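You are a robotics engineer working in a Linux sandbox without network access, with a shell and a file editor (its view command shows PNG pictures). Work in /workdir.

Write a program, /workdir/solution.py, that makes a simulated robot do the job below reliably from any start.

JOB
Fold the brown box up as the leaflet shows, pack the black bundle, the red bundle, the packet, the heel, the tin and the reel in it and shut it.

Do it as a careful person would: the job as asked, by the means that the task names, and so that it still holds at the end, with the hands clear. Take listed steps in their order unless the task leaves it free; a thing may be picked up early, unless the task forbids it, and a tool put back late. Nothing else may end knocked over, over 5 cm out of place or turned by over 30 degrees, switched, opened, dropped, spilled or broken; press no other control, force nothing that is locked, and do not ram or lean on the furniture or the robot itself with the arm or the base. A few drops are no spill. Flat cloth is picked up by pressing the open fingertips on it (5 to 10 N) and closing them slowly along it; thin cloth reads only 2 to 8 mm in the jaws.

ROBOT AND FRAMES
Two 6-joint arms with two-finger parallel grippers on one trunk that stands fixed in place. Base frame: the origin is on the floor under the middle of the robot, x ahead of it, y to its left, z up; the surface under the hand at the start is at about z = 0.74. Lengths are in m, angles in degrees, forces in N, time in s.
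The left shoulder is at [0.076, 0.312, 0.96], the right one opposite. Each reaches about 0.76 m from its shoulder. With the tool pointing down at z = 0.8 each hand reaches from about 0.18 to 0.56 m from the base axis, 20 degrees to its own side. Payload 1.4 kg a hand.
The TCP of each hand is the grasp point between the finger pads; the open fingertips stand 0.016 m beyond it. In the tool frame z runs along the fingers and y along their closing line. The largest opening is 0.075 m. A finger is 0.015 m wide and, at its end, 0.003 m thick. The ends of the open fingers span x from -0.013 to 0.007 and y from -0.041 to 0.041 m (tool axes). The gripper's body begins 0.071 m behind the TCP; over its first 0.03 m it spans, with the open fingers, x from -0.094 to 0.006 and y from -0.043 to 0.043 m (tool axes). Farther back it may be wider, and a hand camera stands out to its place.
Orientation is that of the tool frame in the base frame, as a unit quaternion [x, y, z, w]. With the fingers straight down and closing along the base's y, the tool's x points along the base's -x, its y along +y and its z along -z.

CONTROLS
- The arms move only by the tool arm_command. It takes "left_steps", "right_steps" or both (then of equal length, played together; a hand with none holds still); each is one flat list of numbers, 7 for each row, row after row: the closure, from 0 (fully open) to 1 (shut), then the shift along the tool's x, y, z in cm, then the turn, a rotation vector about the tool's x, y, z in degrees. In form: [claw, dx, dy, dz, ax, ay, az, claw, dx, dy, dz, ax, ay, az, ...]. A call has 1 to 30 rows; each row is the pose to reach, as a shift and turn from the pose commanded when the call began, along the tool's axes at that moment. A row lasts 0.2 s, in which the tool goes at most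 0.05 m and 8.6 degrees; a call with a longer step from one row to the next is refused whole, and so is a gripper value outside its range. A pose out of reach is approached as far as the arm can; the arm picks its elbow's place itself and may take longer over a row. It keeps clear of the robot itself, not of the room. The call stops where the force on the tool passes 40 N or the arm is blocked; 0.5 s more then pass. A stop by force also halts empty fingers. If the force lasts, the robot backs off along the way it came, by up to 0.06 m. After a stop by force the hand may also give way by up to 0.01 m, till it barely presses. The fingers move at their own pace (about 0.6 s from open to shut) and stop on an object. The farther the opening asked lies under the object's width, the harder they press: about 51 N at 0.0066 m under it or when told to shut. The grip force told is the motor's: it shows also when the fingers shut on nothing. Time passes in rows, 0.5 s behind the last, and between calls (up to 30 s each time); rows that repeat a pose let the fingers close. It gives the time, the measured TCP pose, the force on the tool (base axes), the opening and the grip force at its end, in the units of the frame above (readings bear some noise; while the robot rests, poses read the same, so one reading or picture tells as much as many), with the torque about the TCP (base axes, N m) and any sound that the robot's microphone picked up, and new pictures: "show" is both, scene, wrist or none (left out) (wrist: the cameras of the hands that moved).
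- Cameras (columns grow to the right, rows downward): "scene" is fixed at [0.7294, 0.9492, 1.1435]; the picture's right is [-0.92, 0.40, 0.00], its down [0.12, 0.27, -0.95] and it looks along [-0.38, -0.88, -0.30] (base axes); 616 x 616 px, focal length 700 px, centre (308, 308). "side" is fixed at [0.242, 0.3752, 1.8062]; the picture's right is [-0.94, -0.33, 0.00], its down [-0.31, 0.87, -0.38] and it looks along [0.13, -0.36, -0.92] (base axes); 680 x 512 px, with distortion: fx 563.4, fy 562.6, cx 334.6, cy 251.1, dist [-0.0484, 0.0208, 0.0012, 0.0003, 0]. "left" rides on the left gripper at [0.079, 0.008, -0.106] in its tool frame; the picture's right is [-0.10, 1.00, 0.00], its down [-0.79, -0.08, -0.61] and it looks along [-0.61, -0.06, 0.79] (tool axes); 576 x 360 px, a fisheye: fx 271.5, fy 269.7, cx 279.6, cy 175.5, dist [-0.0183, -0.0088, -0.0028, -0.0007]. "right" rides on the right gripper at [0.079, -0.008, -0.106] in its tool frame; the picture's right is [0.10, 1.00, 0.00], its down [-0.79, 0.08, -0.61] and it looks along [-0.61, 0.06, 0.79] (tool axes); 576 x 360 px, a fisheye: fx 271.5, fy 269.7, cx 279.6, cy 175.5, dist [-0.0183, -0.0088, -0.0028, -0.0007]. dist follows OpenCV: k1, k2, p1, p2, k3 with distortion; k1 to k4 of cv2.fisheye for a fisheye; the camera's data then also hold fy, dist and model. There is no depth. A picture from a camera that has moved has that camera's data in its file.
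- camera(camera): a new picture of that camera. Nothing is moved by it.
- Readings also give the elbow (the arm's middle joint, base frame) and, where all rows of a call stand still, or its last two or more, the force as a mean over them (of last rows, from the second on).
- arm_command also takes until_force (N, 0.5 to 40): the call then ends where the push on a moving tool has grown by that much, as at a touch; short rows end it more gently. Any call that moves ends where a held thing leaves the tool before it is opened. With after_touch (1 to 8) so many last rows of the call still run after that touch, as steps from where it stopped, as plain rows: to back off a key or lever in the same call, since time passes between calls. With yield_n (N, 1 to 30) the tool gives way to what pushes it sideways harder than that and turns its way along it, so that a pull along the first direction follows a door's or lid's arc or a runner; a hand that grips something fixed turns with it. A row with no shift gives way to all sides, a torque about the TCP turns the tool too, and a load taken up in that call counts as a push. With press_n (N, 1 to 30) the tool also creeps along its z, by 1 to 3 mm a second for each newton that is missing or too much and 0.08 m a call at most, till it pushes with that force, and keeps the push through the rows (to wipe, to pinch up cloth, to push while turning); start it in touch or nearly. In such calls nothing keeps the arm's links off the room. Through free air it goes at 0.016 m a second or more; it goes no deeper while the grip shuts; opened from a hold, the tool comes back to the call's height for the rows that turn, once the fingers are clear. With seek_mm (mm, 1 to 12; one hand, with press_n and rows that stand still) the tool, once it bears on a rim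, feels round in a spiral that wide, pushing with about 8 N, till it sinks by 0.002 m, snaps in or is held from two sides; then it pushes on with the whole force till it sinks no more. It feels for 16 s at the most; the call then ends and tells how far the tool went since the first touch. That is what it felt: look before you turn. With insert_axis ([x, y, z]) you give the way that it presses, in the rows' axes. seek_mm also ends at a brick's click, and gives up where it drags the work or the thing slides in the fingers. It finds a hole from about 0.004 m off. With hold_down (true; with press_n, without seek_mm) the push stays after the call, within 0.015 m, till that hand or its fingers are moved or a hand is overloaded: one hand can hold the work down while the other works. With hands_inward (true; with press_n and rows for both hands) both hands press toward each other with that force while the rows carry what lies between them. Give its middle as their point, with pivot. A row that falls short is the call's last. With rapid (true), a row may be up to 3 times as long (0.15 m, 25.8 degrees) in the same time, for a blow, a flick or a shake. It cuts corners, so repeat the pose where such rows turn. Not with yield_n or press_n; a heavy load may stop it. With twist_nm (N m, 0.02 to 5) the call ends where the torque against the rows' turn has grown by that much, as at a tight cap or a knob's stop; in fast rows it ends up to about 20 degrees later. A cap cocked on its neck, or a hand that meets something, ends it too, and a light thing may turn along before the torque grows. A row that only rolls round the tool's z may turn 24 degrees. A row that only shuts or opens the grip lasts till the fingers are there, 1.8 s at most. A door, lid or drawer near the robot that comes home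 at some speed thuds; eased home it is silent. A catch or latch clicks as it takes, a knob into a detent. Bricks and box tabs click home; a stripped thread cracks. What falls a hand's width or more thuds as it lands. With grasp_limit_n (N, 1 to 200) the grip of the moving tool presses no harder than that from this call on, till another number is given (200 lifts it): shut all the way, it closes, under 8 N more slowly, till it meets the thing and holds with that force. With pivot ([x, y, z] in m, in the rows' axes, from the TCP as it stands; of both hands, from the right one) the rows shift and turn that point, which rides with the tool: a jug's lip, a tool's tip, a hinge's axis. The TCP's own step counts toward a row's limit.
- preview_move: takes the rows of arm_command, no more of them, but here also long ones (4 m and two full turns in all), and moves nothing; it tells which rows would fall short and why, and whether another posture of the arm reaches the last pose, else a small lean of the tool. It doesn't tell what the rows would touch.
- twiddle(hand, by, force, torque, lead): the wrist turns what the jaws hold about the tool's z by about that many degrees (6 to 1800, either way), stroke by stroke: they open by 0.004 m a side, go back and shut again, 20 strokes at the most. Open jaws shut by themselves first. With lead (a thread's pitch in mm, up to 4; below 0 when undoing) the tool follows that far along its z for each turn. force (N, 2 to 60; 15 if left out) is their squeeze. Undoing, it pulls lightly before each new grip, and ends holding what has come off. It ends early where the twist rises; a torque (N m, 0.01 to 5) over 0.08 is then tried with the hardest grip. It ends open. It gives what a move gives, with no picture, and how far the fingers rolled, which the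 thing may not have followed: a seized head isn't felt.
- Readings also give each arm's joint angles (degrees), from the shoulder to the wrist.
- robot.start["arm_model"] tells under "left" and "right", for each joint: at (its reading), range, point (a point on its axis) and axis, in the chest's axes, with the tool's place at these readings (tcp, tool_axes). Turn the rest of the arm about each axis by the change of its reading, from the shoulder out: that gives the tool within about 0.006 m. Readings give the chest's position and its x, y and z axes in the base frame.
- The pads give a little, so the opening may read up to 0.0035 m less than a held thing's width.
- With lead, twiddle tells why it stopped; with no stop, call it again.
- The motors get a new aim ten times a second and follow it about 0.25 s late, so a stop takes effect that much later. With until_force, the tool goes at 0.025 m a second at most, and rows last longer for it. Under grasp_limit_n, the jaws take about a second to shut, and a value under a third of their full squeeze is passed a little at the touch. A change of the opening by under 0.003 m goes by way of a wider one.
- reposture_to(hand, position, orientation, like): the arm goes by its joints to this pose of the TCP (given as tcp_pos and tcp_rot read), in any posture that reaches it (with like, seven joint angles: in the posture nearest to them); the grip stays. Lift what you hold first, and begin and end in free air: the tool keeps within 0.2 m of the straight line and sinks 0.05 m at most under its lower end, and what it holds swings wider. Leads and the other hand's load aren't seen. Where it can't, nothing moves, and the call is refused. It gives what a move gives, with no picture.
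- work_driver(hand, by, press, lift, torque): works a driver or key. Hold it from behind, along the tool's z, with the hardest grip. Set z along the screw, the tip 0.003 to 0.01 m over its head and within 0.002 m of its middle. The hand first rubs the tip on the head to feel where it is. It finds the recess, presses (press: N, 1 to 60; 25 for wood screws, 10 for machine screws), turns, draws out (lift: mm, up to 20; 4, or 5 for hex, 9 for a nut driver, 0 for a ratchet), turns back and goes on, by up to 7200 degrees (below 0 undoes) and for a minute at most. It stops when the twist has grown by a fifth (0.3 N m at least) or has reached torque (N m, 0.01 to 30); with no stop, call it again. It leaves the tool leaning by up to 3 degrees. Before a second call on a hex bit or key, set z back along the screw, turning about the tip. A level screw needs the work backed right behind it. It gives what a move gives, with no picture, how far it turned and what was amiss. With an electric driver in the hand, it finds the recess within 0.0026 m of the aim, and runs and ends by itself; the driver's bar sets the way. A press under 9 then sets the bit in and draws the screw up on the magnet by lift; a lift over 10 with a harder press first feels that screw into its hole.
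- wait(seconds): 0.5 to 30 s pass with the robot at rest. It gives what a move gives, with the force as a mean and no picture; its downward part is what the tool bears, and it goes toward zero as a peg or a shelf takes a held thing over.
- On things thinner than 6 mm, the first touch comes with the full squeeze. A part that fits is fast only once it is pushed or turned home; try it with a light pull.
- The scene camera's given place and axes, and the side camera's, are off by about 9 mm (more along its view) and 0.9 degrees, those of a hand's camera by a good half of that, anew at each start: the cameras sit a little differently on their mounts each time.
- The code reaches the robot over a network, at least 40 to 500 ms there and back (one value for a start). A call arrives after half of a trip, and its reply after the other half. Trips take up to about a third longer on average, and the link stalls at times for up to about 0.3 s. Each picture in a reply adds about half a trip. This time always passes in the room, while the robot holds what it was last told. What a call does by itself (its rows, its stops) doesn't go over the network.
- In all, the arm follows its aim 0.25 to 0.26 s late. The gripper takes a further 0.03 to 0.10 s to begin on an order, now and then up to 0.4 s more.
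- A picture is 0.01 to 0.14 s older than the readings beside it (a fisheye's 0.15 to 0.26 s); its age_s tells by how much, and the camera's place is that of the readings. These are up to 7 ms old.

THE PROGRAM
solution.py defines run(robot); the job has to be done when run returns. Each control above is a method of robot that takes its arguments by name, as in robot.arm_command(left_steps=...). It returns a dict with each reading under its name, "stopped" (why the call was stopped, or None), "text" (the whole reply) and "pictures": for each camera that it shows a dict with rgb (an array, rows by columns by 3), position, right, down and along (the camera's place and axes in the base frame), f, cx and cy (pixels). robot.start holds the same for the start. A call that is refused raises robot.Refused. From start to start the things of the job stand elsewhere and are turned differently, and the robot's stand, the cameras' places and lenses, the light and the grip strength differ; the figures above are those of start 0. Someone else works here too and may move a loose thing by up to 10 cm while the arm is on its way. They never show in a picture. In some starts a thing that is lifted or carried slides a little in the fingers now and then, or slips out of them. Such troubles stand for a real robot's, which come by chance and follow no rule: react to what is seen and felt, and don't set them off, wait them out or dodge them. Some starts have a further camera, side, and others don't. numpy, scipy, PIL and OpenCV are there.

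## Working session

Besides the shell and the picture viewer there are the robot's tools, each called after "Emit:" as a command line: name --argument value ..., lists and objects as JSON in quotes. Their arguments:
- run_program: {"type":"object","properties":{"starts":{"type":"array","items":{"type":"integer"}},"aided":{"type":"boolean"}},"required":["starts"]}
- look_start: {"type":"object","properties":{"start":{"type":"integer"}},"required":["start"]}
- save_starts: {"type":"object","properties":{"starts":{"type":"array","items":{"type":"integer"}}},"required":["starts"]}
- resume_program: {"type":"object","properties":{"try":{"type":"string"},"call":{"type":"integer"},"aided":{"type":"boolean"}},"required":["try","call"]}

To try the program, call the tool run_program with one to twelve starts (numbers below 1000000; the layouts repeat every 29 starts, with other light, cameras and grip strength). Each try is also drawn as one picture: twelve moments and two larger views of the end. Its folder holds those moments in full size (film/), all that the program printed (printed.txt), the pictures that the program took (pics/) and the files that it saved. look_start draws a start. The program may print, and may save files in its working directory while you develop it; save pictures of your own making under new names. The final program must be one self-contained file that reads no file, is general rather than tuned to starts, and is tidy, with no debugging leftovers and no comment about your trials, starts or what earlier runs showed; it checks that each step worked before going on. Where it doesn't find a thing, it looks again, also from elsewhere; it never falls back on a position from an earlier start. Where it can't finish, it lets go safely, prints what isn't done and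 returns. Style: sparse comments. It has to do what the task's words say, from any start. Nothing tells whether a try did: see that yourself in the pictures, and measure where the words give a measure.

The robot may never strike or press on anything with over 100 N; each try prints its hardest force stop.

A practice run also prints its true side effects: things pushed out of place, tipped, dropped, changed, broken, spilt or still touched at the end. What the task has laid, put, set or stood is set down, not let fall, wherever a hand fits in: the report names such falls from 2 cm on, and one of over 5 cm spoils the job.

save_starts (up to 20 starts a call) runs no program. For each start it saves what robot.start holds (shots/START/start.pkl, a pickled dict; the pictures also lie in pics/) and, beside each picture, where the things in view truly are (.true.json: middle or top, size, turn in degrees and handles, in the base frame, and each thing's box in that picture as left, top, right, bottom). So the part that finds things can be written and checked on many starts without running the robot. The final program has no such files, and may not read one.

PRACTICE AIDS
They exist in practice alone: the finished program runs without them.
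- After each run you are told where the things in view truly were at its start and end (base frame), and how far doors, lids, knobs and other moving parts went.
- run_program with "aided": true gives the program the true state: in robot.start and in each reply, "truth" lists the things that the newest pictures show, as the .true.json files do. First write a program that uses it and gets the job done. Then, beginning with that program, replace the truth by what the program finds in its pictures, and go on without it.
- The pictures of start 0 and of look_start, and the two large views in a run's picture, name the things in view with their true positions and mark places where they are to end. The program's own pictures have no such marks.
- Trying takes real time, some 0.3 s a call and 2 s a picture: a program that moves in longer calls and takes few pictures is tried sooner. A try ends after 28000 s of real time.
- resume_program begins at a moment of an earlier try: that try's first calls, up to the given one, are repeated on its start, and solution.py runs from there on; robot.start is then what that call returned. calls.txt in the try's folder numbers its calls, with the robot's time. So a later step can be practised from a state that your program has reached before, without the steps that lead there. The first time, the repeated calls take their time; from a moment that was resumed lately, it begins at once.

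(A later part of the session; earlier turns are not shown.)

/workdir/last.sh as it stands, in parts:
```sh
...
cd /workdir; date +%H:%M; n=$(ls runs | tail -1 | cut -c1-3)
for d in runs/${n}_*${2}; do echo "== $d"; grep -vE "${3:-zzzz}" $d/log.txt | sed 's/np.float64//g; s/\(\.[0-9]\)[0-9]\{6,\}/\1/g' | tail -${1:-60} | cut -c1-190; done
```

```bash
cd /workdir && cat src/i_pack.py src/f_things.py
```

```text
# ---- moving the things and the blank

GRASP = np.array([-1.0, 0.0, 14.5])
SLOTS = {"packet": (-24, 70, 180), "black bundle": (2, 24, 180), "reel": (36, 72, 90),
         "red bundle": (2, -20, 180), "tin": (30, -69, -90), "heel": (-29, -68, -90)}
# Rectangles of the box frame that the blank and the low grippers need: x from and to, half width.
BLANK = [(-183, 320, 108), (-136, 272, 157)]
FOLDED = [(-96, 250, 124)]
NEEDED = [(-140, 150, 160), (-140, -100, 180), (-15, 55, 242), (70, 150, 180)]
NEEDED_BY_TALL = [(-165, -105, 318), (-165, -25, 250), (-15, 105, 275)]


def beyond(rectangles, P):
    """How far points lie outside all of these rectangles; below zero inside."""
    x0, x1, half = np.array(rectangles, float).T
    d = np.stack([np.maximum(x0 - P[..., :1], P[..., :1] - x1), np.abs(P[..., 1:2]) - half])
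    return (np.linalg.norm(np.maximum(d, 0), axis=0) + np.minimum(d.max(0), 0)).min(-1)


class Packer(Folder):
    def __init__(self, robot):
        super().__init__(robot)
        self.places, self.loose = {}, list(SLOTS)
        self.middle = self.edge = None

    def on_the_table(self, p):
        return self.edge - 40 < p[0] < self.edge + 620 and abs(p[1] - self.middle) < TABLE_HALF + 5

    def locate(self, names, pictures):
        for name in names:
            self.places[name] = find_thing(THINGS[name], pictures, self.on_the_table)

    def find(self, names, pictures=()):
        """Finds things, looking from more and more places."""
        self.locate(names, pictures)
        for poses in (SURVEY[1:], SEARCH + SURVEY):
            lost = [name for name in names if self.places[name] is None]
            if lost:
                self.park()
                self.locate(lost, self.survey(poses))

    def glance(self, hand, name):
        """Looks for a thing near its last place, if need be also from a little to the side; whether it was seen."""
        last = self.places[name][:3, 3]
        for aside in (False, True):
            if aside:
                self.go(hand, Step(self.eased(hand, pose([10, 45 * SIDE[hand], 15]) @ self.hands[hand].goal), pace=20))
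            self.places[name] = find_thing(THINGS[name], [self.picture(hand)],
                                           lambda p: np.linalg.norm(p - last) < 130 and self.on_the_table(p), 0.35)
            if self.places[name] is not None:
                return True
        return False

    def hand_for(self, name):
        y = 0 if self.places[name] is None else self.places[name][1, 3] - self.box[1, 3]
        return "left" if (y if abs(y) > 110 else SLOTS[name][1]) > 0 else "right"

    def radius(self, hand, P):
        return np.linalg.norm((P - self.hands[hand].arm.points[0])[..., :2], axis=-1)

    def room(self, name, P):
        """How far points keep from the other things and from the box. The flat blank may be overlapped a little."""
        others = [-depth_in(THINGS[n].outline, apply(inv(T), P)) for n, T in self.places.items() if n != name and T is not None]
        return np.min(others + [beyond(BLANK if self.angles["back"] < 15 else FOLDED, apply(inv(self.box), P)) + 16], 0)

    def grasp(self, hand, name, T):
        """For a thing at T: the room that the jaws have, below zero if it can't be gripped, and the tool's heading."""
        thing, p = THINGS[name], T[:3, 3]
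        toward = heading(self.hands[hand].arm.points[0] - p)
        headings = [toward + wrap(heading(T[:3, 0]) - toward, 180)] if thing.period else \
            180 - SIDE[hand] * np.array([20, 45, 70, 0, 90, -25])
        options = [(min(10, self.room(name, apply(pose(p, rot(Z, a)), thing.jaws)).min()), a) for a in headings
                   if p[0] > np.interp(abs(wrap(a - 180)), [0, 30, 60, 90, 105], [292, 286, 254, 246, 266])
                   and 190 < self.radius(hand, p) < 478]
        return max(options, key=lambda option: option[0], default=(-20, None))

    def in_reach(self, hand, name):
        return self.places[name] is not None and self.grasp(hand, name, self.places[name])[0] > 0

    def drag_goal(self, hand, name):
        """The shift that brings a thing past its neighbours to where it can be gripped."""
        T = self.places[name]
        goals = np.array([(x, self.middle + y, TABLE) for x in range(270, 540, 12) for y in range(-294, 295, 12)])
        goals = goals[(self.radius(hand, goals) < 456) & (self.room(name, goals) > 20) & (goals[:, 0] > self.edge + 40)]

        def merit(goal):
            shift = goal - T[:3, 3]
            room = self.room(name, apply(T, THINGS[name].body) + np.linspace(0.2, 1, 17)[:, None, None] * shift)
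            grip = min(self.grasp(hand, name, pose(shift + x * X) @ T)[0] for x in (-15, 0))
            return (min(room.min(), 20) + 0.3 * min(room[-1].min(), 35) + 2 * grip - 0.06 * np.linalg.norm(shift)
                    + min(TABLE_HALF - 45 - abs(goal[1] - self.middle), 0))

        return max(goals[np.argsort(np.linalg.norm(goals - T[:3, 3], axis=1))[:250]], key=merit) - T[:3, 3]

    def fingertip(self, hand, tip):
        """The pose for pressing on a point. It leans only about the closing line, which keeps the pads lowest."""
        out, far = unit((tip - self.hands[hand].arm.points[0]) * [1, 1, 0]), self.radius(hand, tip)
        tilt = np.interp(far, [460, 555, 600, 640, 690], [0, 20, 30, 40, 50]) - 15 * ramp(tip[0], 330, 270)
        beyond_middle = min(7 * ramp(far, 560, 660), 699 - far - (tip[2] - TABLE - 20) / 3)
        return tool(tip + out * beyond_middle, rot(np.cross(out, Z), tilt) @ -Z, -out)

    def drag(self, hand, name):
        """Draws a thing into reach: a flat one under the shut fingers, one that would topple between the jaws."""
        H, thing = self.hands[hand], THINGS[name]
        gripped = thing.height > 25

        def at(lift, shift=0.0):
            return self.fingertip(hand, self.places[name][:3, 3] + Z * (thing.height + lift) + shift)

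        self.travel(hand, at(35), 66 * gripped, height=130)
        for _ in range(2):
            before = self.places[name]
            if not self.glance(hand, name) or self.in_reach(hand, name):
                return
            self.go(hand, Step(at(20), pace=12))
            if apart(before, self.places[name])[0] < 15:
                break
        shift, done = self.drag_goal(hand, name), 1
        if gripped:
            T = at(10 - thing.height)
            self.go(hand, Step(T, pace=8), Step(None, 0, rows=6), squeeze=20)
            self.check_grip(hand, 18, 65)
            self.go(hand, Step(pose(shift) @ T, pace=10))
            self.attempt(hand, Step(H.T, rows=2), Step(None, 60, rows=4), squeeze=200)
        else:
            self.go(hand, Step(at(0), pace=5), Step(at(-1), push=-4 * Z, rows=2))
            for done in np.linspace(0, 1, int(np.linalg.norm(shift) / 45) + 2):
                self.go(hand, Step(at(-1, done * shift), push=1.5 * min(1, 9 * done) * unit(shift) - 4 * Z, pace=10))
                if H.tip[2] < TABLE + thing.height - 10:
                    break
        self.places[name] = pose(shift) @ self.places[name] if done == 1 else None
        self.let_up(hand, 55)

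    def pick(self, hand, name):
        """Grips a thing from above and lifts it. Gives how high the fingertips are when the thing stands, or None."""
        H, thing = self.hands[hand], THINGS[name]
        room, toward = self.grasp(hand, name, self.places[name])

        def at(z):
            return tool(self.places[name][:3, 3] + z * Z, -Z, rot(Z, toward) @ X, GRASP)

        self.travel(hand, at(55), min(75, thing.width + 28), height=130)
        for _ in range(4):
            before = at(55)
            if not self.glance(hand, name) or not self.in_reach(hand, name):
                return None
            room, toward = self.grasp(hand, name, self.places[name])
            opening = min(75, thing.width + 12 + 1.6 * room)
            self.go(hand, Step(at(55), opening, pace=20))
            shift, turn = apart(before, at(55))
            if shift < 8 and turn < 12:
                break
        self.go(hand, Step(at(2), pace=10), Step(at(0), push=-2 * Z, rows=2))
        felt = H.tip[2] - TABLE
        if felt < 12:
            self.go(hand, Step(at(felt + 4), rows=2), Step(None, 0, rows=6), squeeze=35)
            height = H.tip[2] - TABLE - felt
            if H.gap > 18 and self.attempt(hand, Step(at(30), pace=8)) and H.gap > 18:
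                return height
            self.attempt(hand, Step(None, opening, rows=3), squeeze=200)
        self.let_up(hand, 50)
        return None

    def set_down(self, hand, target, height, over):
        """Carries the held thing `over` mm above the table to target(hand), and feels for a place where it stands."""
        H, goal = self.hands[hand], target(hand)

        def at(z, aside=(0, 0)):
            return tool(goal[:3, 3] + [*aside, height + z], -Z, goal[:3, 0], GRASP)

        self.travel(hand, at(over - 15), height=over + height + GRASP[2], pace=10)
        goal = target(hand)
        self.go(hand, Step(at(over - 15), pace=8))
        for aside in ((0, 0), (0, 7), (0, -7), (7, 0), (-7, 0), (0, 0)):
            self.check_grip(hand, 18, 65)
            self.go(hand, Step(at(max(28, H.tip[2] - TABLE - 30), aside), pace=8), Step(at(28, aside), pace=8),
                    Step(at(1, aside), pace=5), Step(at(0, aside), push=-1.5 * Z, rows=2))
            if H.tip[2] < goal[2, 3] + height + 11:
                break
        self.attempt(hand, Step(H.T), Step(None, H.gap + 9, rows=3), squeeze=200)
        self.let_up(hand, over - 10)
        return goal

    def bring(self, name, target, over=48):
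        """Sets a thing down at target(hand): its foot there, the tool's x along that x."""
        for _ in range(8):
            if self.places[name] is None:
                self.find([name])
            if self.places[name] is None:
                break
            hand = self.hand_for(name)
            self.park(OTHER[hand])
            try:
                if not self.in_reach(hand, name):
                    self.drag(hand, name)
                elif (height := self.pick(hand, name)) is not None:
                    self.places[name] = self.set_down(hand, target, height, over)
                    return hand
            except Failed:
                self.recover()
                self.places[name] = None
        raise Failed(f"the {name} could not be moved")

    def recover(self):
        """Takes the load off both hands, sets down what they carry, opens them and draws them back."""
        for hand, H in self.hands.items():
            self.attempt(hand, Step(H.T, rows=2))
        for hand, H in self.hands.items():
            for _ in range(30 * (H.claw > 0.9 and H.gap > 15)):
                if not self.attempt(hand, Step(pose(-6 * Z) @ H.goal, pace=3)) or H.T[2, 3] > H.goal[2, 3] + 6:
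                    break
            if H.tip[2] < TABLE + 200 or H.claw > 0.9 and H.gap > 1:
                self.attempt(hand, Step(None, min(75, H.gap + 16) * (H.gap > 1), rows=3), squeeze=200)
                self.attempt(hand, Step(self.eased(hand, H.goal @ pose(-50 * Z)), pace=12))
        self.park()

    def at_home(self, within=(15, 5)):
        return np.less(apart(self.box, self.home), within).all()

    def spot_for(self, hand, name):
        """A place for a thing that is in the way, or None if none is better than its own."""
        thing = THINGS[name]
        rim = thing.body * [1, 1, 0]

        def cost(P, margin):
            needed = beyond(NEEDED + NEEDED_BY_TALL * (thing.height > 25), apply(inv(self.home), P)).min(-1)
            swept = np.min([beyond(BLANK, apply(inv(blend(self.box, self.home, t)), P)).min(-1)
                            for t in np.linspace(0, 1, 6)], 0)
            near_edge = np.interp(P[..., 0].mean(-1) - self.edge, [100, 200], [1, 1 if self.at_home() else 0.08])
            return np.maximum(margin - needed, 0) + near_edge * np.maximum(margin - swept, 0)

        now = cost(apply(self.places[name], rim), 0)
        if now < 5:
            return None
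        spots = np.array([on_table(x, y, yaw) for x in np.arange(max(self.edge + 25, 260), 560, 10)
                          for y in self.middle + SIDE[hand] * np.arange(90, TABLE_HALF - 17, 7)
                          for yaw in (180 - 70 * SIDE[hand], 180)[:1 + (x > 298)]])
        P = np.array([apply(T, rim) for T in spots])
        jaws = np.array([apply(T, thing.jaws) for T in spots])
        room = np.minimum(self.room(name, P).min(1), self.room(name, jaws).min(1) + 5)
        reach = self.radius(hand, spots[:, :3, 3])
        free = (room > 22) & (reach > 205) & (reach < 465)
        total = cost(P, 5) + 0.1 * np.maximum(45 - room, 0) + 0.005 * np.abs(spots[:, :2, 3] - self.places[name][:2, 3]).sum(1)
        total += 0.1 * np.maximum(np.abs(spots[:, 1, 3] - self.middle) - TABLE_HALF + 50, 0) + 1e3 * ~free
        return spots[total.argmin()] if total.min() < now else None

    def slide_blank(self):
        """Slides the flat blank home under the fingertips. The hand with the longer way presses harder."""
        def at(hand, box, z=0):
            return self.fingertip(hand, apply(box, MIRROR[hand] * [104, 131, z]))

        for hand in HANDS:
            self.travel(hand, at(hand, self.box, 40), 0)
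        for _ in range(6):
            self.look()
            if self.at_home((7, 2)):
                break
            first = flat(self.box)
            ways = {h: apart(at(h, first), at(h, self.home))[0] for h in HANDS}
            longest = max(ways.values())
            path = [blend(first, self.home, t) for t in np.linspace(0, min(1, 90 / longest), int(min(longest, 90) / 12) + 2)[1:]]
            pushes = {h: -max(3, 11 * ways[h] / longest) * Z for h in HANDS}
            self.rig.move(**{h: [Step(at(h, first, 25), pace=12), Step(at(h, first, 1), pace=6),
                                 Step(at(h, first), push=pushes[h], rows=2)] for h in HANDS})
            for _ in range(4):
                self.rig.move(**{h: [Step(at(h, B), push=pushes[h]) for B in path] for h in HANDS})
                short = {h: (apply(at(h, path[-1]), TIP) - H.tip) * [1, 1, 0] for h, H in self.hands.items()}
                if max(map(np.linalg.norm, short.values())) < 3:
                    break
                for h, v in short.items():
                    pushes[h][:2] = np.clip(pushes[h] + 0.9 * v / self.hands[h].give(unit(v)), -7, 7)[:2]
                path = path[-1:] * 2
            self.box = path[-1]
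            self.rig.move(**{h: [Step(push=-3 * Z, rows=2), Step(at(h, self.box, 40), pace=10)] for h in HANDS})

    def clear_away(self, name):
        spot = None if self.places[name] is None else self.spot_for(self.hand_for(name), name)
        if spot is not None:
            self.bring(name, lambda hand: spot)

    def prepare(self):
        """Brings the blank square in front of the robot, and the things out of its way."""
        pictures = self.calibrate()
        self.edge = apply(self.box, [(-181, 100, 0), (-181, -100, 0), (-135, 145, 0), (-135, -145, 0)])[:, 0].min()
        self.middle = table_middle(pictures, apply(self.box, 70 * X)[1])
        self.home = on_table(np.clip(self.edge + 95, 355, 362), np.clip(self.middle, -30, 30))
        for _ in range(6):
            self.find(THINGS, pictures)
            for name in sorted(THINGS, key=lambda n: 0 if self.places[n] is None else self.places[n][0, 3]):
                self.clear_away(name)
            self.park()
            self.look()
            if self.at_home():
                return
            try:
                self.slide_blank()
            except Failed:
                self.recover()
            pictures = self.survey(SURVEY[1:])
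            self.look()
        raise Failed("the blank could not be put in place")

    def pack(self, name):
        """Sets a thing in its place in the box. It counts as packed unless it is then seen somewhere else."""
        def slot(hand):
            self.look(near=True)
            return self.frame(hand) @ pose([*SLOTS[name][:2], 3], rot(Z, SLOTS[name][2]))

        hand = self.bring(name, slot, 80)
        self.look(near=True)
        if not self.glance(hand, name) or self.in_box(self.places[name], hand):
            self.loose.remove(name)
            self.places[name] = None

    def in_box(self, T, hand):
        return (np.abs(apply(inv(self.frame(hand)), T[:3, 3])[:2]) < [68, 98]).all()


# ---- seeing the things to pack

def oblong(length, width):
    return np.array([(1, 1), (1, -1), (-1, -1), (-1, 1)]) * [length / 2, width / 2]


def arc(radius, first=0, last=340):
    a = np.radians(np.arange(first, last + 1, 20))
    return radius * np.c_[np.cos(a), -np.sin(a)]


def coloured(picture, hue, spread, least):
    stray = np.abs(wrap(picture.hue - hue))
    return ramp(stray, spread + 3, spread - 3) * ramp(picture.saturation, 0.85 * least, 1.15 * least)


class Thing:
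    """A thing's look: hue, its spread and the least saturation; the outline and heights of the coloured part; a white
    patch on top; the turn after which it looks the same. It is gripped across its y, where it is `width` wide."""

    def __init__(self, name, colour, outline, heights, width, period, patch=None):
        self.name, self.colour, self.width, self.period, self.height = name, colour, width, period, heights[-1]
        self.outline, outline = outline, between(np.r_[outline, outline[:1]], max(1, 24 // len(outline)))
        self.body = np.array([(*p, z) for p in outline for z in heights[:2]])
        self.patch = None if patch is None else np.array([(*p, self.height) for p in patch])
        self.radius = np.linalg.norm(outline, axis=1).max()
        self.jaws = np.array([(x, s * (width / 2 + y), 0) for x in (-24, -14, -4, 7) for y in (3, 11) for s in (1, -1)])

    def mask(self, picture):
        """From 0 to 1, how much each pixel has this thing's colour."""
        if self.colour:
            return coloured(picture, *self.colour)
        around = np.percentile(picture.light[::4, ::4][picture.free[::4, ::4] > 0], 75)
        return ramp(around - picture.light, 0.7, 1.0) * ramp(picture.saturation, 0.3, 0.22)

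    def drawn(self, picture, T, corner, size):
        """The pixels of a window that the coloured part covers when the thing stands at T."""
        image = np.zeros((2 * size[1], 2 * size[0]), np.uint8)
        for points, value in ((self.body, 255), (self.patch, 0)):
            if points is not None:
                px = 2 * (picture.project(apply(T, points)) - corner) + 0.5
                cv2.fillConvexPoly(image, cv2.convexHull(np.int32(px * 16)), value, cv2.LINE_8, 4)
        return cv2.resize(image, tuple(size), interpolation=cv2.INTER_AREA) / np.float32(255)

    def fit(self, picture, mask, strips, place, level):
        """Slides and turns the thing over its colour: its pose, how well the two overlap, how many pixels show."""
        reach = picture.project(np.c_[arc(self.radius + 35) + place, np.full(18, level + self.height / 2)])
        corner = np.maximum(reach.min(0), 0).astype(int)
        size = np.minimum(reach.max(0), mask.shape[::-1]).astype(int) - corner
        if size.min() < 6:
            return None, 0, 0
        window = np.s_[corner[1]:corner[1] + size[1], corner[0]:corner[0] + size[0]]
        free = picture.free[window]
        colour = np.maximum(mask[window], strips[window]) * free
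        vote = 2.4 * colour - free

        def standing(v):
            return pose([*v[:2], level], rot(Z, v[2]))

        def score(v):
            return (self.drawn(picture, standing(v), corner, size) * vote).sum()

        best, view = [], unit(place - picture.T[:2, 3])
        for yaw in np.arange(0, max(self.period, 1), 45):
            v = max((np.array([*place + ahead * view, yaw]) for ahead in range(0, 19, 3)), key=score)
            now = score(v)
            for step in (8, 4, 2, 1, 0.5):
                moves = step * np.diag([1, 1, 57 / self.radius])[:3 if self.period else 2]
                for _ in range(6):
                    value, move = max(((score(v + m), m) for m in (*moves, *-moves)), key=lambda pair: pair[0])
                    if value <= now:
                        break
                    now, v = value, v + move
                if best and step == 4 and now < 0.8 * max(best)[0]:
                    break
            best.append((now, *v))
        T = standing(max(best)[1:])
        drawn = self.drawn(picture, T, corner, size)
        near = cv2.dilate(drawn, np.ones((int(size.min() / 5) | 1,) * 2))
        shown = (drawn * free).sum()
        overlap = (drawn * colour).sum() / (shown + ((near - drawn) * colour).sum() + 1)
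        if "bundle" in self.name:
            overlap *= ramp(min((drawn * part[window]).sum() for part in (mask, strips * (1 - mask))) / (shown + 1), 0, 0.06)
        return T, overlap, shown * ramp(shown / (drawn.sum() + 1), 0.3, 1)

    def find(self, picture, allowed, level=TABLE):
        """Where the thing may be in a picture: pose, overlap and pixels for each blob of its colour and size."""
        mask = self.mask(picture)
        strips = coloured(picture, *PINK) * ramp(picture.saturation, 0.45, 0.35) * ("bundle" in self.name)
        blobs = cv2.morphologyEx(np.uint8(np.maximum(mask, strips) * picture.free > 0.5), cv2.MORPH_CLOSE, np.ones((7, 7)))
        count, labels, stats, middles = cv2.connectedComponentsWithStats(blobs)
        own, pink = (np.bincount(labels.ravel(), part.ravel()) / (stats[:, 4] + 1) for part in (mask, strips))
        likely = (np.arange(count) > 0) & (own > 0.2) & (pink >= 0.03 * ("bundle" in self.name))
        out = []
        for area, middle in zip(stats[likely, 4], middles[likely]):
            p = picture.on_level(middle, level + 0.7 * self.height)
            usual = (self.radius * picture.f[0] / np.linalg.norm(p - picture.T[:3, 3])) ** 2
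            if area > 30 and 0.1 < area / usual < 7 and allowed(p):
                out.append(self.fit(picture, mask, strips, p[:2], level))
        return [found for found in out if found[1] > 0.3]


TABLE_HALF = 320
PINK = (-12, 20, 0.12)
BUNDLE = mirrored([(-51, 10), (33, 16.5), (53, 16.5)])
THINGS = {thing.name: thing for thing in (
    Thing("black bundle", None, BUNDLE, (1, 19), 31.5, 360),
    Thing("red bundle", (8, 25, 0.45), BUNDLE, (1, 19), 31.5, 360),
    Thing("packet", (-148, 28, 0.25), oblong(58, 40), (0, 22), 40, 180, oblong(47, 27)),
    Thing("heel", (-50, 14, 0.44), np.r_[arc(25, 90, 270) - [1, 0], [(26, 24), (26, -24)]], (0, 22), 48, 360),
    Thing("tin", (-78, 14, 0.55), arc(24), (12, 20), 46, 0),
    Thing("reel", (137, 28, 0.35), arc(16), (2, 28, 30), 33, 0, arc(17.5)))}


def find_thing(thing, pictures, allowed, least=0.5):
    """The pose that most of the pictures agree on, or None."""
    found = [f for picture in pictures for f in thing.find(picture, allowed) if f[1] > least and f[2] > 20]
    weights = np.array([overlap ** 4 * np.sqrt(pixels) for _, overlap, pixels in found])
    places = np.array([T[:3, 3] for T, _, _ in found])
    support = [weights[np.linalg.norm(places - p, axis=1) < 25].sum() + w for p, w in zip(places, weights)]
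    return found[np.argmax(support)][0] if found else None


def table_middle(pictures, near):
    """The y of the table's middle, from its two sides."""
    ys = np.arange(-160, 161, 4.0) + near
    grid = np.stack(np.meshgrid(np.arange(280, 440, 8), np.arange(8, 45, 6), TABLE), -1).reshape(-1, 3)
    total = np.zeros(len(ys))
    for picture in pictures:
        bright = np.percentile(picture.light[picture.free > 0], 80)
        plain = np.float32(ramp(picture.light - bright, -0.9, -0.4) * ramp(picture.saturation, 0.16, 0.08))
        for side in (1, -1):
            inner, outer = (picture.project(grid * [1, s * side, 1] + np.outer(ys + side * TABLE_HALF, Y)[:, None])
                            for s in (-1, 1))
            shown = sample(picture.free, inner) * sample(picture.free, outer)
            total += ((sample(plain, inner) - sample(plain, outer)) * shown).sum(1)
    return ys[total.argmax()]
```

```bash
cd /workdir && for d in runs/087_*; do echo "== $d"; grep -E "RECOVER|STOP|OFF|saved|!!|OOPS|packed|calls" $d/log.txt | sed 's/np.float64//g' | cut -c1-170; done
```

```text
== runs/087_start0
== saved a at call 113 t None
   STOP 268 ['left'] stopped in row 3 (left hand): the held thing left the tool; the commanded pose i [298.  31.  24.]
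== saved h at call 359 t None
  packed packet in_box True seen [-23.  68.   0.] true (array([-26.,  70.,  14.]), 0)
  packed black bundle in_box True seen [ 8. 23. -0.] true (array([ 6., 24., 13.]), 0)
  packed reel in_box True seen [36. 62. -0.] true (array([33., 62., 18.]), 0)
  packed tin in_box True seen [ 25. -62.  -0.] true (array([ 24., -64.,  13.]), 0)
  packed red bundle in_box True seen [  7. -18.  -0.] true (array([  3., -19.,  13.]), 0)
   OFF 509 right 25 mm 2.7 deg [ 12.1  67.4  46.8  67.   88.6 -28.7] [-0.5  0.6 -1.3]
  packed heel in_box True seen [-23. -66.   0.] true (array([-27., -69.,  14.]), 0)
== saved p at call 533 t None
#589 !! tuck_flap the flap stayed outside (400,8) y31 t0 lid=90 Lbear=90 top=81 Lwing=91 back=88 Lside=89 flap=90 front=90
#589 !! shut the flap stayed outside (400,8) y31 t0 lid=90 Lbear=90 top=81 Lwing=91 back=88 Lside=89 flap=90 front=90
  RECOVER 589 the flap stayed outside ['ensure', 'shut', 'tuck_flap']
#616 !! tuck_flap the lid is not where the flap can be tucked (400,8) y31 t0 Lbear=90 lid=94 top=81 back=88 Lwing=90 Lside=90 front=90 inner=98
#616 !! shut the lid is not where the flap can be tucked (400,8) y31 t0 Lbear=90 lid=94 top=81 back=88 Lwing=90 Lside=90 front=90 inner=98
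  RECOVER 616 the lid is not where the flap can be tucked ['ensure', 'shut', 'tuck_flap']
#643 !! tuck_flap the lid is not where the flap can be tucked (400,8) y31 t0 Lbear=90 lid=95 top=81 Lwing=90 back=88 Lside=90 front=90 inner=98
#643 !! shut the lid is not where the flap can be tucked (400,8) y31 t0 Lbear=90 lid=95 top=81 Lwing=90 back=88 Lside=90 front=90 inner=98
  RECOVER 643 the lid is not where the flap can be tucked ['ensure', 'shut', 'tuck_flap']
#670 !! tuck_flap the lid is not where the flap can be tucked (400,8) y31 t0 Lbear=90 lid=95 top=81 Lwing=90 back=88 Lside=90 front=90 inner=98
#670 !! shut the lid is not where the flap can be tucked (400,8) y31 t0 Lbear=90 lid=95 top=81 Lwing=90 back=88 Lside=90 front=90 inner=98
  RECOVER 670 the lid is not where the flap can be tucked ['ensure', 'shut', 'tuck_flap']
OOPS Failed('the lid does not stay shut') ['stages:2155', 'close:1987', 'ensure:1911']
calls 680 pics 224 real 1521 cpu 131 start 04:13:32
== runs/087_start11
== saved a at call 135 t None
   STOP 149 ['left'] stopped in row 3 (left hand): the held thing left the tool; the commanded pose i [460. 120.   4.]
== saved h at call 394 t None
  packed black bundle in_box True seen [ 9. 22.  0.] true (array([ 6., 23., 13.]), 0)
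   OFF 443 left 25 mm 3.0 deg [16.7 62.5 55.8 61.6 89.  -6.9] [ 0.3 -0.4 -2. ]
  packed packet in_box True seen [-22.  69.   0.] true (array([-27.,  67.,  14.]), 0)
  packed reel in_box True seen [33. 67. -0.] true (array([30., 68., 18.]), 0)
  packed red bundle in_box True seen [  9. -15.   0.] true (array([  7., -15.,  13.]), 0)
   OFF 520 right 26 mm 2.1 deg [ 5.1 71.  36.5 32.2 88.9 -1.7] [ 1.3  0.6 -0.7]
  packed tin in_box True seen [ 27. -62.   0.] true (array([ 26., -63.,  13.]), 0)
  packed heel in_box True seen [-29. -67.   0.] true (array([-32., -70.,  14.]), 0)
== saved p at call 600 t None
#655 !! tuck_flap the flap stayed outside (415,-10) y26 t0 lid=83 Lwing=91 Lbear=91 flap=55 top=80 Lside=89 back=90 front=90
#655 !! shut the flap stayed outside (415,-10) y26 t0 lid=83 Lwing=91 Lbear=91 flap=55 top=80 Lside=89 back=90 front=90
  RECOVER 655 the flap stayed outside ['ensure', 'shut', 'tuck_flap']
#721 !! tuck_flap the flap stayed outside (416,-9) y26 t0 lid=88 Lwing=91 Lbear=89 top=80 Lside=89 flap=90 back=87 front=90
#721 !! shut the flap stayed outside (416,-9) y26 t0 lid=88 Lwing=91 Lbear=89 top=80 Lside=89 flap=90 back=87 front=90
  RECOVER 721 the flap stayed outside ['ensure', 'shut', 'tuck_flap']
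calls 732 pics 233 real 1497 cpu 133 start 04:13:59
== runs/087_start14
== saved a at call 132 t None
   STOP 186 ['right'] stopped in row 4 (right hand): the held thing left the tool; the commanded pose  [ 454. -163.    9.]
   STOP 305 ['left'] stopped in row 2 (left hand): the held thing left the tool; the commanded pose i [296. -18.  27.]
   STOP 307 ['left'] stopped in row 3 (left hand): the held thing left the tool; the commanded pose i [292. -19.  25.]
== saved h at call 403 t None
   OFF 422 left 24 mm 2.8 deg [12.9 66.7 47.7 66.9 91.4 13.8] [ 0.8 -0.4 -2.9]
  packed packet in_box True seen [-24.  70.   0.] true (array([-27.,  70.,  14.]), 0)
  packed black bundle in_box True seen [ 3. 23. -0.] true (array([ 0., 23., 13.]), 0)
   OFF 455 left 25 mm 2.4 deg [17.1 69.4 41.2 28.5 91.5  0.7] [1.3 0.6 1.8]
  packed reel in_box True seen [32. 68. -0.] true (array([33., 71., 18.]), 0)
  packed tin in_box True seen [ 27. -61.   0.] true (array([ 27., -62.,  13.]), 0)
   OFF 516 right 24 mm 2.5 deg [-0.7 49.5 80.1 48.2 89.9 81.5] [ 0.5  0.9 -1.4]
  packed heel in_box True seen [-30. -65.   0.] true (array([-31., -67.,  14.]), 0)
   OFF 543 right 25 mm 2.5 deg [-9.7 51.5 76.2 50.1 88.9 82. ] [-0.7  0.9 -1.5]
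  packed red bundle in_box True seen [  4. -18.   0.] true (array([  3., -19.,  13.]), 0)
== saved p at call 567 t None
   STOP 568 ['right']  row 14 (row 14: the arm would meet the robot's body; short by 0.005 m and 0.0 d [297. -29.  59.]
#609 !! tuck_flap the flap stayed outside (418,1) y27 t0 lid=84 Lwing=88 Lbear=91 flap=48 Lside=89 top=80 back=90 front=90
#609 !! shut the flap stayed outside (418,1) y27 t0 lid=84 Lwing=88 Lbear=91 flap=48 Lside=89 top=80 back=90 front=90
  RECOVER 609 the flap stayed outside ['ensure', 'shut', 'tuck_flap']
#675 !! tuck_flap the flap stayed outside (420,6) y29 t0 lid=87 Lbear=89 Lwing=88 top=80 Lside=89 back=87 flap=91 front=90
#675 !! shut the flap stayed outside (420,6) y29 t0 lid=87 Lbear=89 Lwing=88 top=80 Lside=89 back=87 flap=91 front=90
  RECOVER 675 the flap stayed outside ['ensure', 'shut', 'tuck_flap']
   OFF 689 right 26 mm 3.5 deg [ 17.4  38.5  99.9  46.5  43.6 -99.6] [ 0.1 -0.6  7.5]
   OFF 702 right 27 mm 3.0 deg [  12.7   43.1   91.8   57.6   46.6 -112.4] [-0.7 -0.7  8.9]
   OFF 715 right 25 mm 2.6 deg [   9.3   49.2   81.2   69.6   48.6 -117.3] [-1.6 -0.3  7.7]
   OFF 728 right 25 mm 2.2 deg [  10.4   46.2   86.6   64.5   47.6 -117.3] [0.2 0.1 6.3]
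#737 !! shut the box could not be moved (440,-46) y38 t0 top=82 Rfear=90 front=90 flap=87 inner=97 Rwing=90 lid=92 Rside=90
  RECOVER 737 the box could not be moved ['ensure', 'shut', 'stand', 'ensure']
#754 !! take_front the right arm cannot reach [ 437. -273.  830.] (473,-155) y24 t0 top=79 flap=87 front=90 inner=100 Rfear=90 lid=92 Lfear=90 Rwing=90
  RECOVER 754 the right arm cannot reach [ 437. -273.  830.] ['take_front', 'travel', 'go', 'move', 'plan', 'rows']
#758 !! take_front the right arm cannot reach [ 436. -273.  830.] (473,-155) y24 t0 top=79 flap=87 front=90 inner=100 Rfear=90 lid=92 Lfear=90 Rwing=90
  RECOVER 758 the right arm cannot reach [ 436. -273.  830.] ['take_front', 'travel', 'go', 'move', 'plan', 'rows']
#762 !! take_front the right arm cannot reach [ 436. -273.  830.] (473,-155) y24 t0 top=79 flap=87 front=90 inner=100 Rfear=90 lid=92 Lfear=90 Rwing=90
  RECOVER 762 the right arm cannot reach [ 436. -273.  830.] ['take_front', 'travel', 'go', 'move', 'plan', 'rows']
OOPS RuntimeError('too many') ['close:1987', 'ensure:1904', 'shut:1884', 'stand:1928', 'ensure:1906', '_rec2:2145']
calls 762 pics 253 real 1745 cpu 140 start 04:13:30
== runs/087_start2
== saved a at call 133 t None
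   STOP 187 ['right'] stopped in row 3 (right hand): the held thing left the tool; the commanded pose  [458. -98.   7.]
   STOP 203 ['right'] stopped in row 4 (right hand): the force on the tool passed its limit at 40 N (t [462. -98.  12.]
   OFF 258 right 24 mm 2.7 deg [31.4 67.  37.1 80.1 85.2 21.6] [ 0.7  1.2 -0.1]
   OFF 288 right 26 mm 2.3 deg [29.  45.2 83.6 28.3 77.6 30. ] [-0.6  0.5 -1.2]
   STOP 320 ['left'] stopped in row 2 (left hand): the held thing left the tool; the commanded pose i [300.  40.  28.]
   STOP 331 ['left'] stopped in row 2 (left hand): the force on the tool passed its limit at 40 N (th [290.  56.   3.]
== saved h at call 422 t None
  packed black bundle in_box True seen [ 5. 24. -0.] true (array([ 2., 23., 13.]), 0)
  packed reel in_box True seen [34. 65.  0.] true (array([34., 65., 18.]), 0)
  packed packet in_box True seen [-17.  69.   0.] true (array([-22.,  68.,  14.]), 0)
  packed red bundle in_box True seen [  2. -24.   0.] true (array([  1., -25.,  13.]), 0)
  packed tin in_box True seen [ 29. -67.  -0.] true (array([ 27., -67.,  13.]), 0)
  packed heel in_box True seen [-27. -67.   0.] true (array([-28., -72.,  14.]), 0)
== saved p at call 613 t None
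#668 !! tuck_flap the flap stayed outside (402,4) y29 t0 lid=85 Lbear=89 top=80 flap=92 Lwing=90 back=87 Lside=89 front=90
#668 !! shut the flap stayed outside (402,4) y29 t0 lid=85 Lbear=89 top=80 flap=92 Lwing=90 back=87 Lside=89 front=90
  RECOVER 668 the flap stayed outside ['ensure', 'shut', 'tuck_flap']
#695 !! tuck_flap the lid is not where the flap can be tucked (404,6) y28 t0 Lbear=90 lid=93 top=80 Lwing=90 back=87 Lside=89 front=90 inner=100
#695 !! shut the lid is not where the flap can be tucked (404,6) y28 t0 Lbear=90 lid=93 top=80 Lwing=90 back=87 Lside=89 front=90 inner=100
  RECOVER 695 the lid is not where the flap can be tucked ['ensure', 'shut', 'tuck_flap']
#718 !! tuck_flap the lid is not where the flap can be tucked (405,6) y28 t0 Lbear=89 lid=93 top=80 back=87 Lwing=90 Lside=89 front=90 Lfear=90
#718 !! shut the lid is not where the flap can be tucked (405,6) y28 t0 Lbear=89 lid=93 top=80 back=87 Lwing=90 Lside=89 front=90 Lfear=90
  RECOVER 718 the lid is not where the flap can be tucked ['ensure', 'shut', 'tuck_flap']
#745 !! tuck_flap the lid is not where the flap can be tucked (406,7) y28 t0 Lbear=90 lid=94 top=80 back=88 Lwing=90 Lside=90 front=90 inner=100
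#745 !! shut the lid is not where the flap can be tucked (406,7) y28 t0 Lbear=90 lid=94 top=80 back=88 Lwing=90 Lside=90 front=90 inner=100
  RECOVER 745 the lid is not where the flap can be tucked ['ensure', 'shut', 'tuck_flap']
OOPS Failed('the lid does not stay shut') ['stages:2155', 'close:1987', 'ensure:1911']
calls 755 pics 235 real 1636 cpu 134 start 04:13:31
== runs/087_start21
== saved a at call 134 t None
   STOP 148 ['left'] stopped in row 2 (left hand): the force on the tool passed its limit at 40 N (th [454. 118.   3.]
   STOP 149 ['right'] stopped in row 2 (left hand): the held thing left the tool; the commanded pose i [357. -84.   5.]
   STOP 150 ['left', 'right'] stopped in row 2 (left hand): the held thing left the tool; the commanded pose i [455. 125.   3.] [358. -85.   6.]
   OFF 324 left 31 mm 4.6 deg [ 50.3  29.5 120.9   9.   75.6 -40. ] [ 2.3 -0.5 -8.3]
   OFF 356 left 47 mm 10.9 deg [ 51.6  25.7 120.   17.9  67.4 -32.8] [-5.8  7.2 17.7]
   OFF 357 left 47 mm 10.9 deg [ 51.5  25.7 120.   17.9  67.4 -32.8] [-6.9  6.5 18.4]
   STOP 361 ['left'] row 2 (row 2: the arm would meet the robot's body; short by 0.009 m and 2.0 degr [218.   0.  25.]
   STOP 362 ['left'] row 1 (row 1: the arm would meet the robot's body; short by 0.003 m and 1.0 degr [218.  -0.  24.]
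   OFF 364 left 30 mm 4.9 deg [ 58.   20.2 126.1   7.9  73.6 -29. ] [-2.9  3.2  2.6]
#364 !! latch_front the left hand missed its grip (361,-19) y0 t0 Rside=91 inner=38 top=52 Rbear=94 Rfear=81 Lfear=81
  RECOVER 364 the left hand missed its grip ['ensure', 'front', 'front_up', 'latch_front', 'check_grip']
   OFF 367 left 35 mm 5.1 deg [ 57.7  17.5 125.1   7.2  72.3 -28.7] [-0.6  0.   1. ]
   OFF 368 left 33 mm 6.1 deg [ 54.3   6.7 125.8  16.1  70.  -31.6] [ 0.6 -1.7  0.3]
#384 !! raise_front the left hand missed its grip (381,-16) y3 t22 Rside=84 inner=42 top=45 Rbear=94 front=18 Lfear=81 Rfear=81 back=5
  RECOVER 384 the left hand missed its grip ['ensure', 'front', 'front_up', 'raise_front', 'check_grip']
#402 !! raise_front the left hand missed its grip (377,-15) y3 t22 Rside=84 inner=42 top=45 Rbear=94 front=16 Lfear=81 Rfear=80 back=5
  RECOVER 402 the left hand missed its grip ['ensure', 'front', 'front_up', 'raise_front', 'check_grip']
OOPS Failed('the front wall is not locked') ['stages:2153', 'fold:1961', 'ensure:1911']
calls 412 pics 112 real 887 cpu 85 start 04:13:58
== runs/087_start23
== saved a at call 132 t None
   STOP 187 ['right'] stopped in row 3 (right hand): the held thing left the tool; the commanded pose  [ 450. -160.    8.]
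   OFF 247 left 24 mm 2.6 deg [29.  43.9 85.4 28.  78.  35.9] [-0.3 -0.1 -0.4]
   STOP 306 ['left'] stopped in row 3 (left hand): the held thing left the tool; the commanded pose i [301. -19.  25.]
   STOP 314 ['left'] stopped in row 2 (left hand): the force on the tool passed its limit at 40 N (th [286.  -5.   6.]
== saved h at call 398 t None
  packed black bundle in_box True seen [ 9. 25. -0.] true (array([ 7., 24., 13.]), 0)
  packed reel in_box True seen [32. 76. -0.] true (array([29., 75., 18.]), 0)
   OFF 482 left 24 mm 3.1 deg [ 22.7  57.7  65.4  58.5  88.8 -48.2] [-0.4 -1.1 -1.5]
  packed packet in_box True seen [-19.  69.   0.] true (array([-23.,  68.,  14.]), 0)
  packed red bundle in_box True seen [  1. -24.   0.] true (array([ -2., -26.,  13.]), 0)
  packed heel in_box True seen [-28. -67.   0.] true (array([-30., -73.,  14.]), 0)
  packed tin in_box True seen [ 30. -66.   0.] true (array([ 29., -68.,  22.]), 26)
== saved p at call 587 t None
#642 !! tuck_flap the flap stayed outside (402,-11) y28 t0 Lbear=89 lid=90 top=81 Lwing=91 back=87 Lside=90 flap=89 front=90
#642 !! shut the flap stayed outside (402,-11) y28 t0 Lbear=89 lid=90 top=81 Lwing=91 back=87 Lside=90 flap=89 front=90
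  RECOVER 642 the flap stayed outside ['ensure', 'shut', 'tuck_flap']
   OFF 656 right 25 mm 3.1 deg [  16.    38.9  100.    54.3   48.  -107.8] [ 0.2 -0.9  9.8]
#665 !! take_front the right arm cannot reach [ 434. -172.  830.] (430,-61) y39 t0 top=82 Rfear=90 flap=88 front=90 inner=97 lid=92 Rwing=91 Rside=90
  RECOVER 665 the right arm cannot reach [ 434. -172.  830.] ['take_front', 'travel', 'go', 'move', 'plan', 'rows']
#669 !! take_front the right arm cannot reach [ 433. -173.  830.] (430,-61) y39 t0 top=82 Rfear=90 flap=88 front=90 inner=97 lid=92 Rwing=91 Rside=90
  RECOVER 669 the right arm cannot reach [ 433. -173.  830.] ['take_front', 'travel', 'go', 'move', 'plan', 'rows']
#673 !! take_front the right arm cannot reach [ 434. -173.  830.] (430,-61) y39 t0 top=82 Rfear=90 flap=88 front=90 inner=97 lid=92 Rwing=91 Rside=90
  RECOVER 673 the right arm cannot reach [ 434. -173.  830.] ['take_front', 'travel', 'go', 'move', 'plan', 'rows']
#677 !! shut the box could not be moved (430,-61) y39 t0 top=82 Rfear=90 flap=88 front=90 inner=97 lid=92 Rwing=91 Rside=90
  RECOVER 677 the box could not be moved ['ensure', 'shut', 'stand', 'ensure']
#681 !! take_front the right arm cannot reach [ 433. -172.  830.] (430,-61) y39 t0 top=82 Rfear=90 flap=88 front=90 inner=97 Rwing=91 lid=92 Rside=90
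  RECOVER 681 the right arm cannot reach [ 433. -172.  830.] ['take_front', 'travel', 'go', 'move', 'plan', 'rows']
OOPS RuntimeError('too many') ['close:1987', 'ensure:1904', 'shut:1884', 'stand:1928', 'ensure:1906', '_rec2:2145']
calls 681 pics 235 real 1513 cpu 127 start 04:13:33
== runs/087_start4
OOPS Failed('the flat blank was not found') ['stages:2152', 'prepare:1771', 'calibrate:1019']
calls 234 pics 128 real 462 cpu 67 start 04:13:59
== runs/087_start7
== saved a at call 209 t None
   STOP 226 ['left'] stopped in row 3 (left hand): the held thing left the tool; the commanded pose i [451. 106.   7.]
   STOP 240 ['left'] stopped in row 3 (left hand): the held thing left the tool; the commanded pose i [451. 113.   5.]
   STOP 300 ['right'] stopped in row 2 (right hand): the force on the tool passed its limit at 40 N (t [ 453. -162.    3.]
   OFF 347 left 25 mm 2.6 deg [28.7 42.9 87.4 25.6 78.6 34.5] [-0.3 -0.3 -1.5]
   OFF 372 left 24 mm 2.8 deg [31.2 64.8 41.5 77.9 85.  26. ] [-0.2 -0.9 -1.2]
   STOP 412 ['left'] stopped in row 2 (right hand): the force on the tool passed its limit at 40 N (t [286. -11.   6.]
== saved h at call 498 t None
  packed packet in_box True seen [-20.  69.   0.] true (array([-25.,  69.,  14.]), 0)
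  packed black bundle in_box True seen [11. 21. -0.] true (array([ 9., 23., 13.]), 0)
  packed reel in_box True seen [40. 62.  0.] true (array([36., 63., 18.]), 0)
  packed red bundle in_box True seen [  1. -18.   0.] true (array([ -1., -19.,  13.]), 0)
  packed heel in_box True seen [-25. -65.   0.] true (array([-28., -66.,  14.]), 0)
  packed tin in_box True seen [ 28. -62.  -0.] true (array([ 27., -63.,  13.]), 0)
== saved p at call 655 t None
   STOP 656 ['right']  row 14 (row 14: the arm would meet the robot's body; short by 0.003 m and 0.0 d [287. -22.  57.]
#698 !! tuck_flap the flap stayed outside (406,-3) y24 t0 lid=85 Lwing=92 Lbear=92 flap=43 top=85 Lside=89 back=91 front=89
#698 !! shut the flap stayed outside (406,-3) y24 t0 lid=85 Lwing=92 Lbear=92 flap=43 top=85 Lside=89 back=91 front=89
  RECOVER 698 the flap stayed outside ['ensure', 'shut', 'tuck_flap']
#751 !! tuck_flap the flap stayed outside (414,2) y25 t0 lid=87 Lbear=89 Lwing=91 top=85 flap=91 Lside=89 back=87 front=89
#751 !! shut the flap stayed outside (414,2) y25 t0 lid=87 Lbear=89 Lwing=91 top=85 flap=91 Lside=89 back=87 front=89
  RECOVER 751 the flap stayed outside ['ensure', 'shut', 'tuck_flap']
   OFF 766 right 25 mm 2.9 deg [ 16.3  36.7 103.4  44.8  40.4 -92.8] [-0.7 -1.7  8.4]
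   OFF 779 right 29 mm 2.4 deg [   8.9   50.3   79.    72.7   47.8 -115.3] [-0.7  0.1  8.5]
   OFF 792 right 29 mm 2.5 deg [   7.4   51.2   77.5   74.4   48.4 -115.3] [-0.7 -0.2  8.8]
#801 !! take_front the right arm cannot reach [ 437. -171.  830.] (439,-52) y39 t0 top=83 Rfear=90 front=89 inner=96 flap=86 lid=94 Rwing=90 Rside=90
  RECOVER 801 the right arm cannot reach [ 437. -171.  830.] ['take_front', 'travel', 'go', 'move', 'plan', 'rows']
#805 !! shut the box could not be moved (439,-52) y39 t0 top=83 Rfear=90 front=89 inner=96 flap=86 lid=94 Rwing=90 Rside=90
  RECOVER 805 the box could not be moved ['ensure', 'shut', 'stand', 'ensure']
#809 !! take_front the right arm cannot reach [ 436. -171.  830.] (439,-52) y39 t0 top=83 Rfear=90 front=89 inner=96 flap=86 lid=94 Rwing=90 Rside=90
  RECOVER 809 the right arm cannot reach [ 436. -171.  830.] ['take_front', 'travel', 'go', 'move', 'plan', 'rows']
#813 !! take_front the right arm cannot reach [ 436. -171.  830.] (439,-52) y39 t0 top=83 Rfear=90 front=89 inner=96 flap=86 lid=94 Rwing=90 Rside=90
  RECOVER 813 the right arm cannot reach [ 436. -171.  830.] ['take_front', 'travel', 'go', 'move', 'plan', 'rows']
OOPS RuntimeError('too many') ['close:1987', 'ensure:1904', 'shut:1884', 'stand:1928', 'ensure:1906', '_rec2:2145']
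calls 813 pics 261 real 1606 cpu 146 start 04:14:00
```

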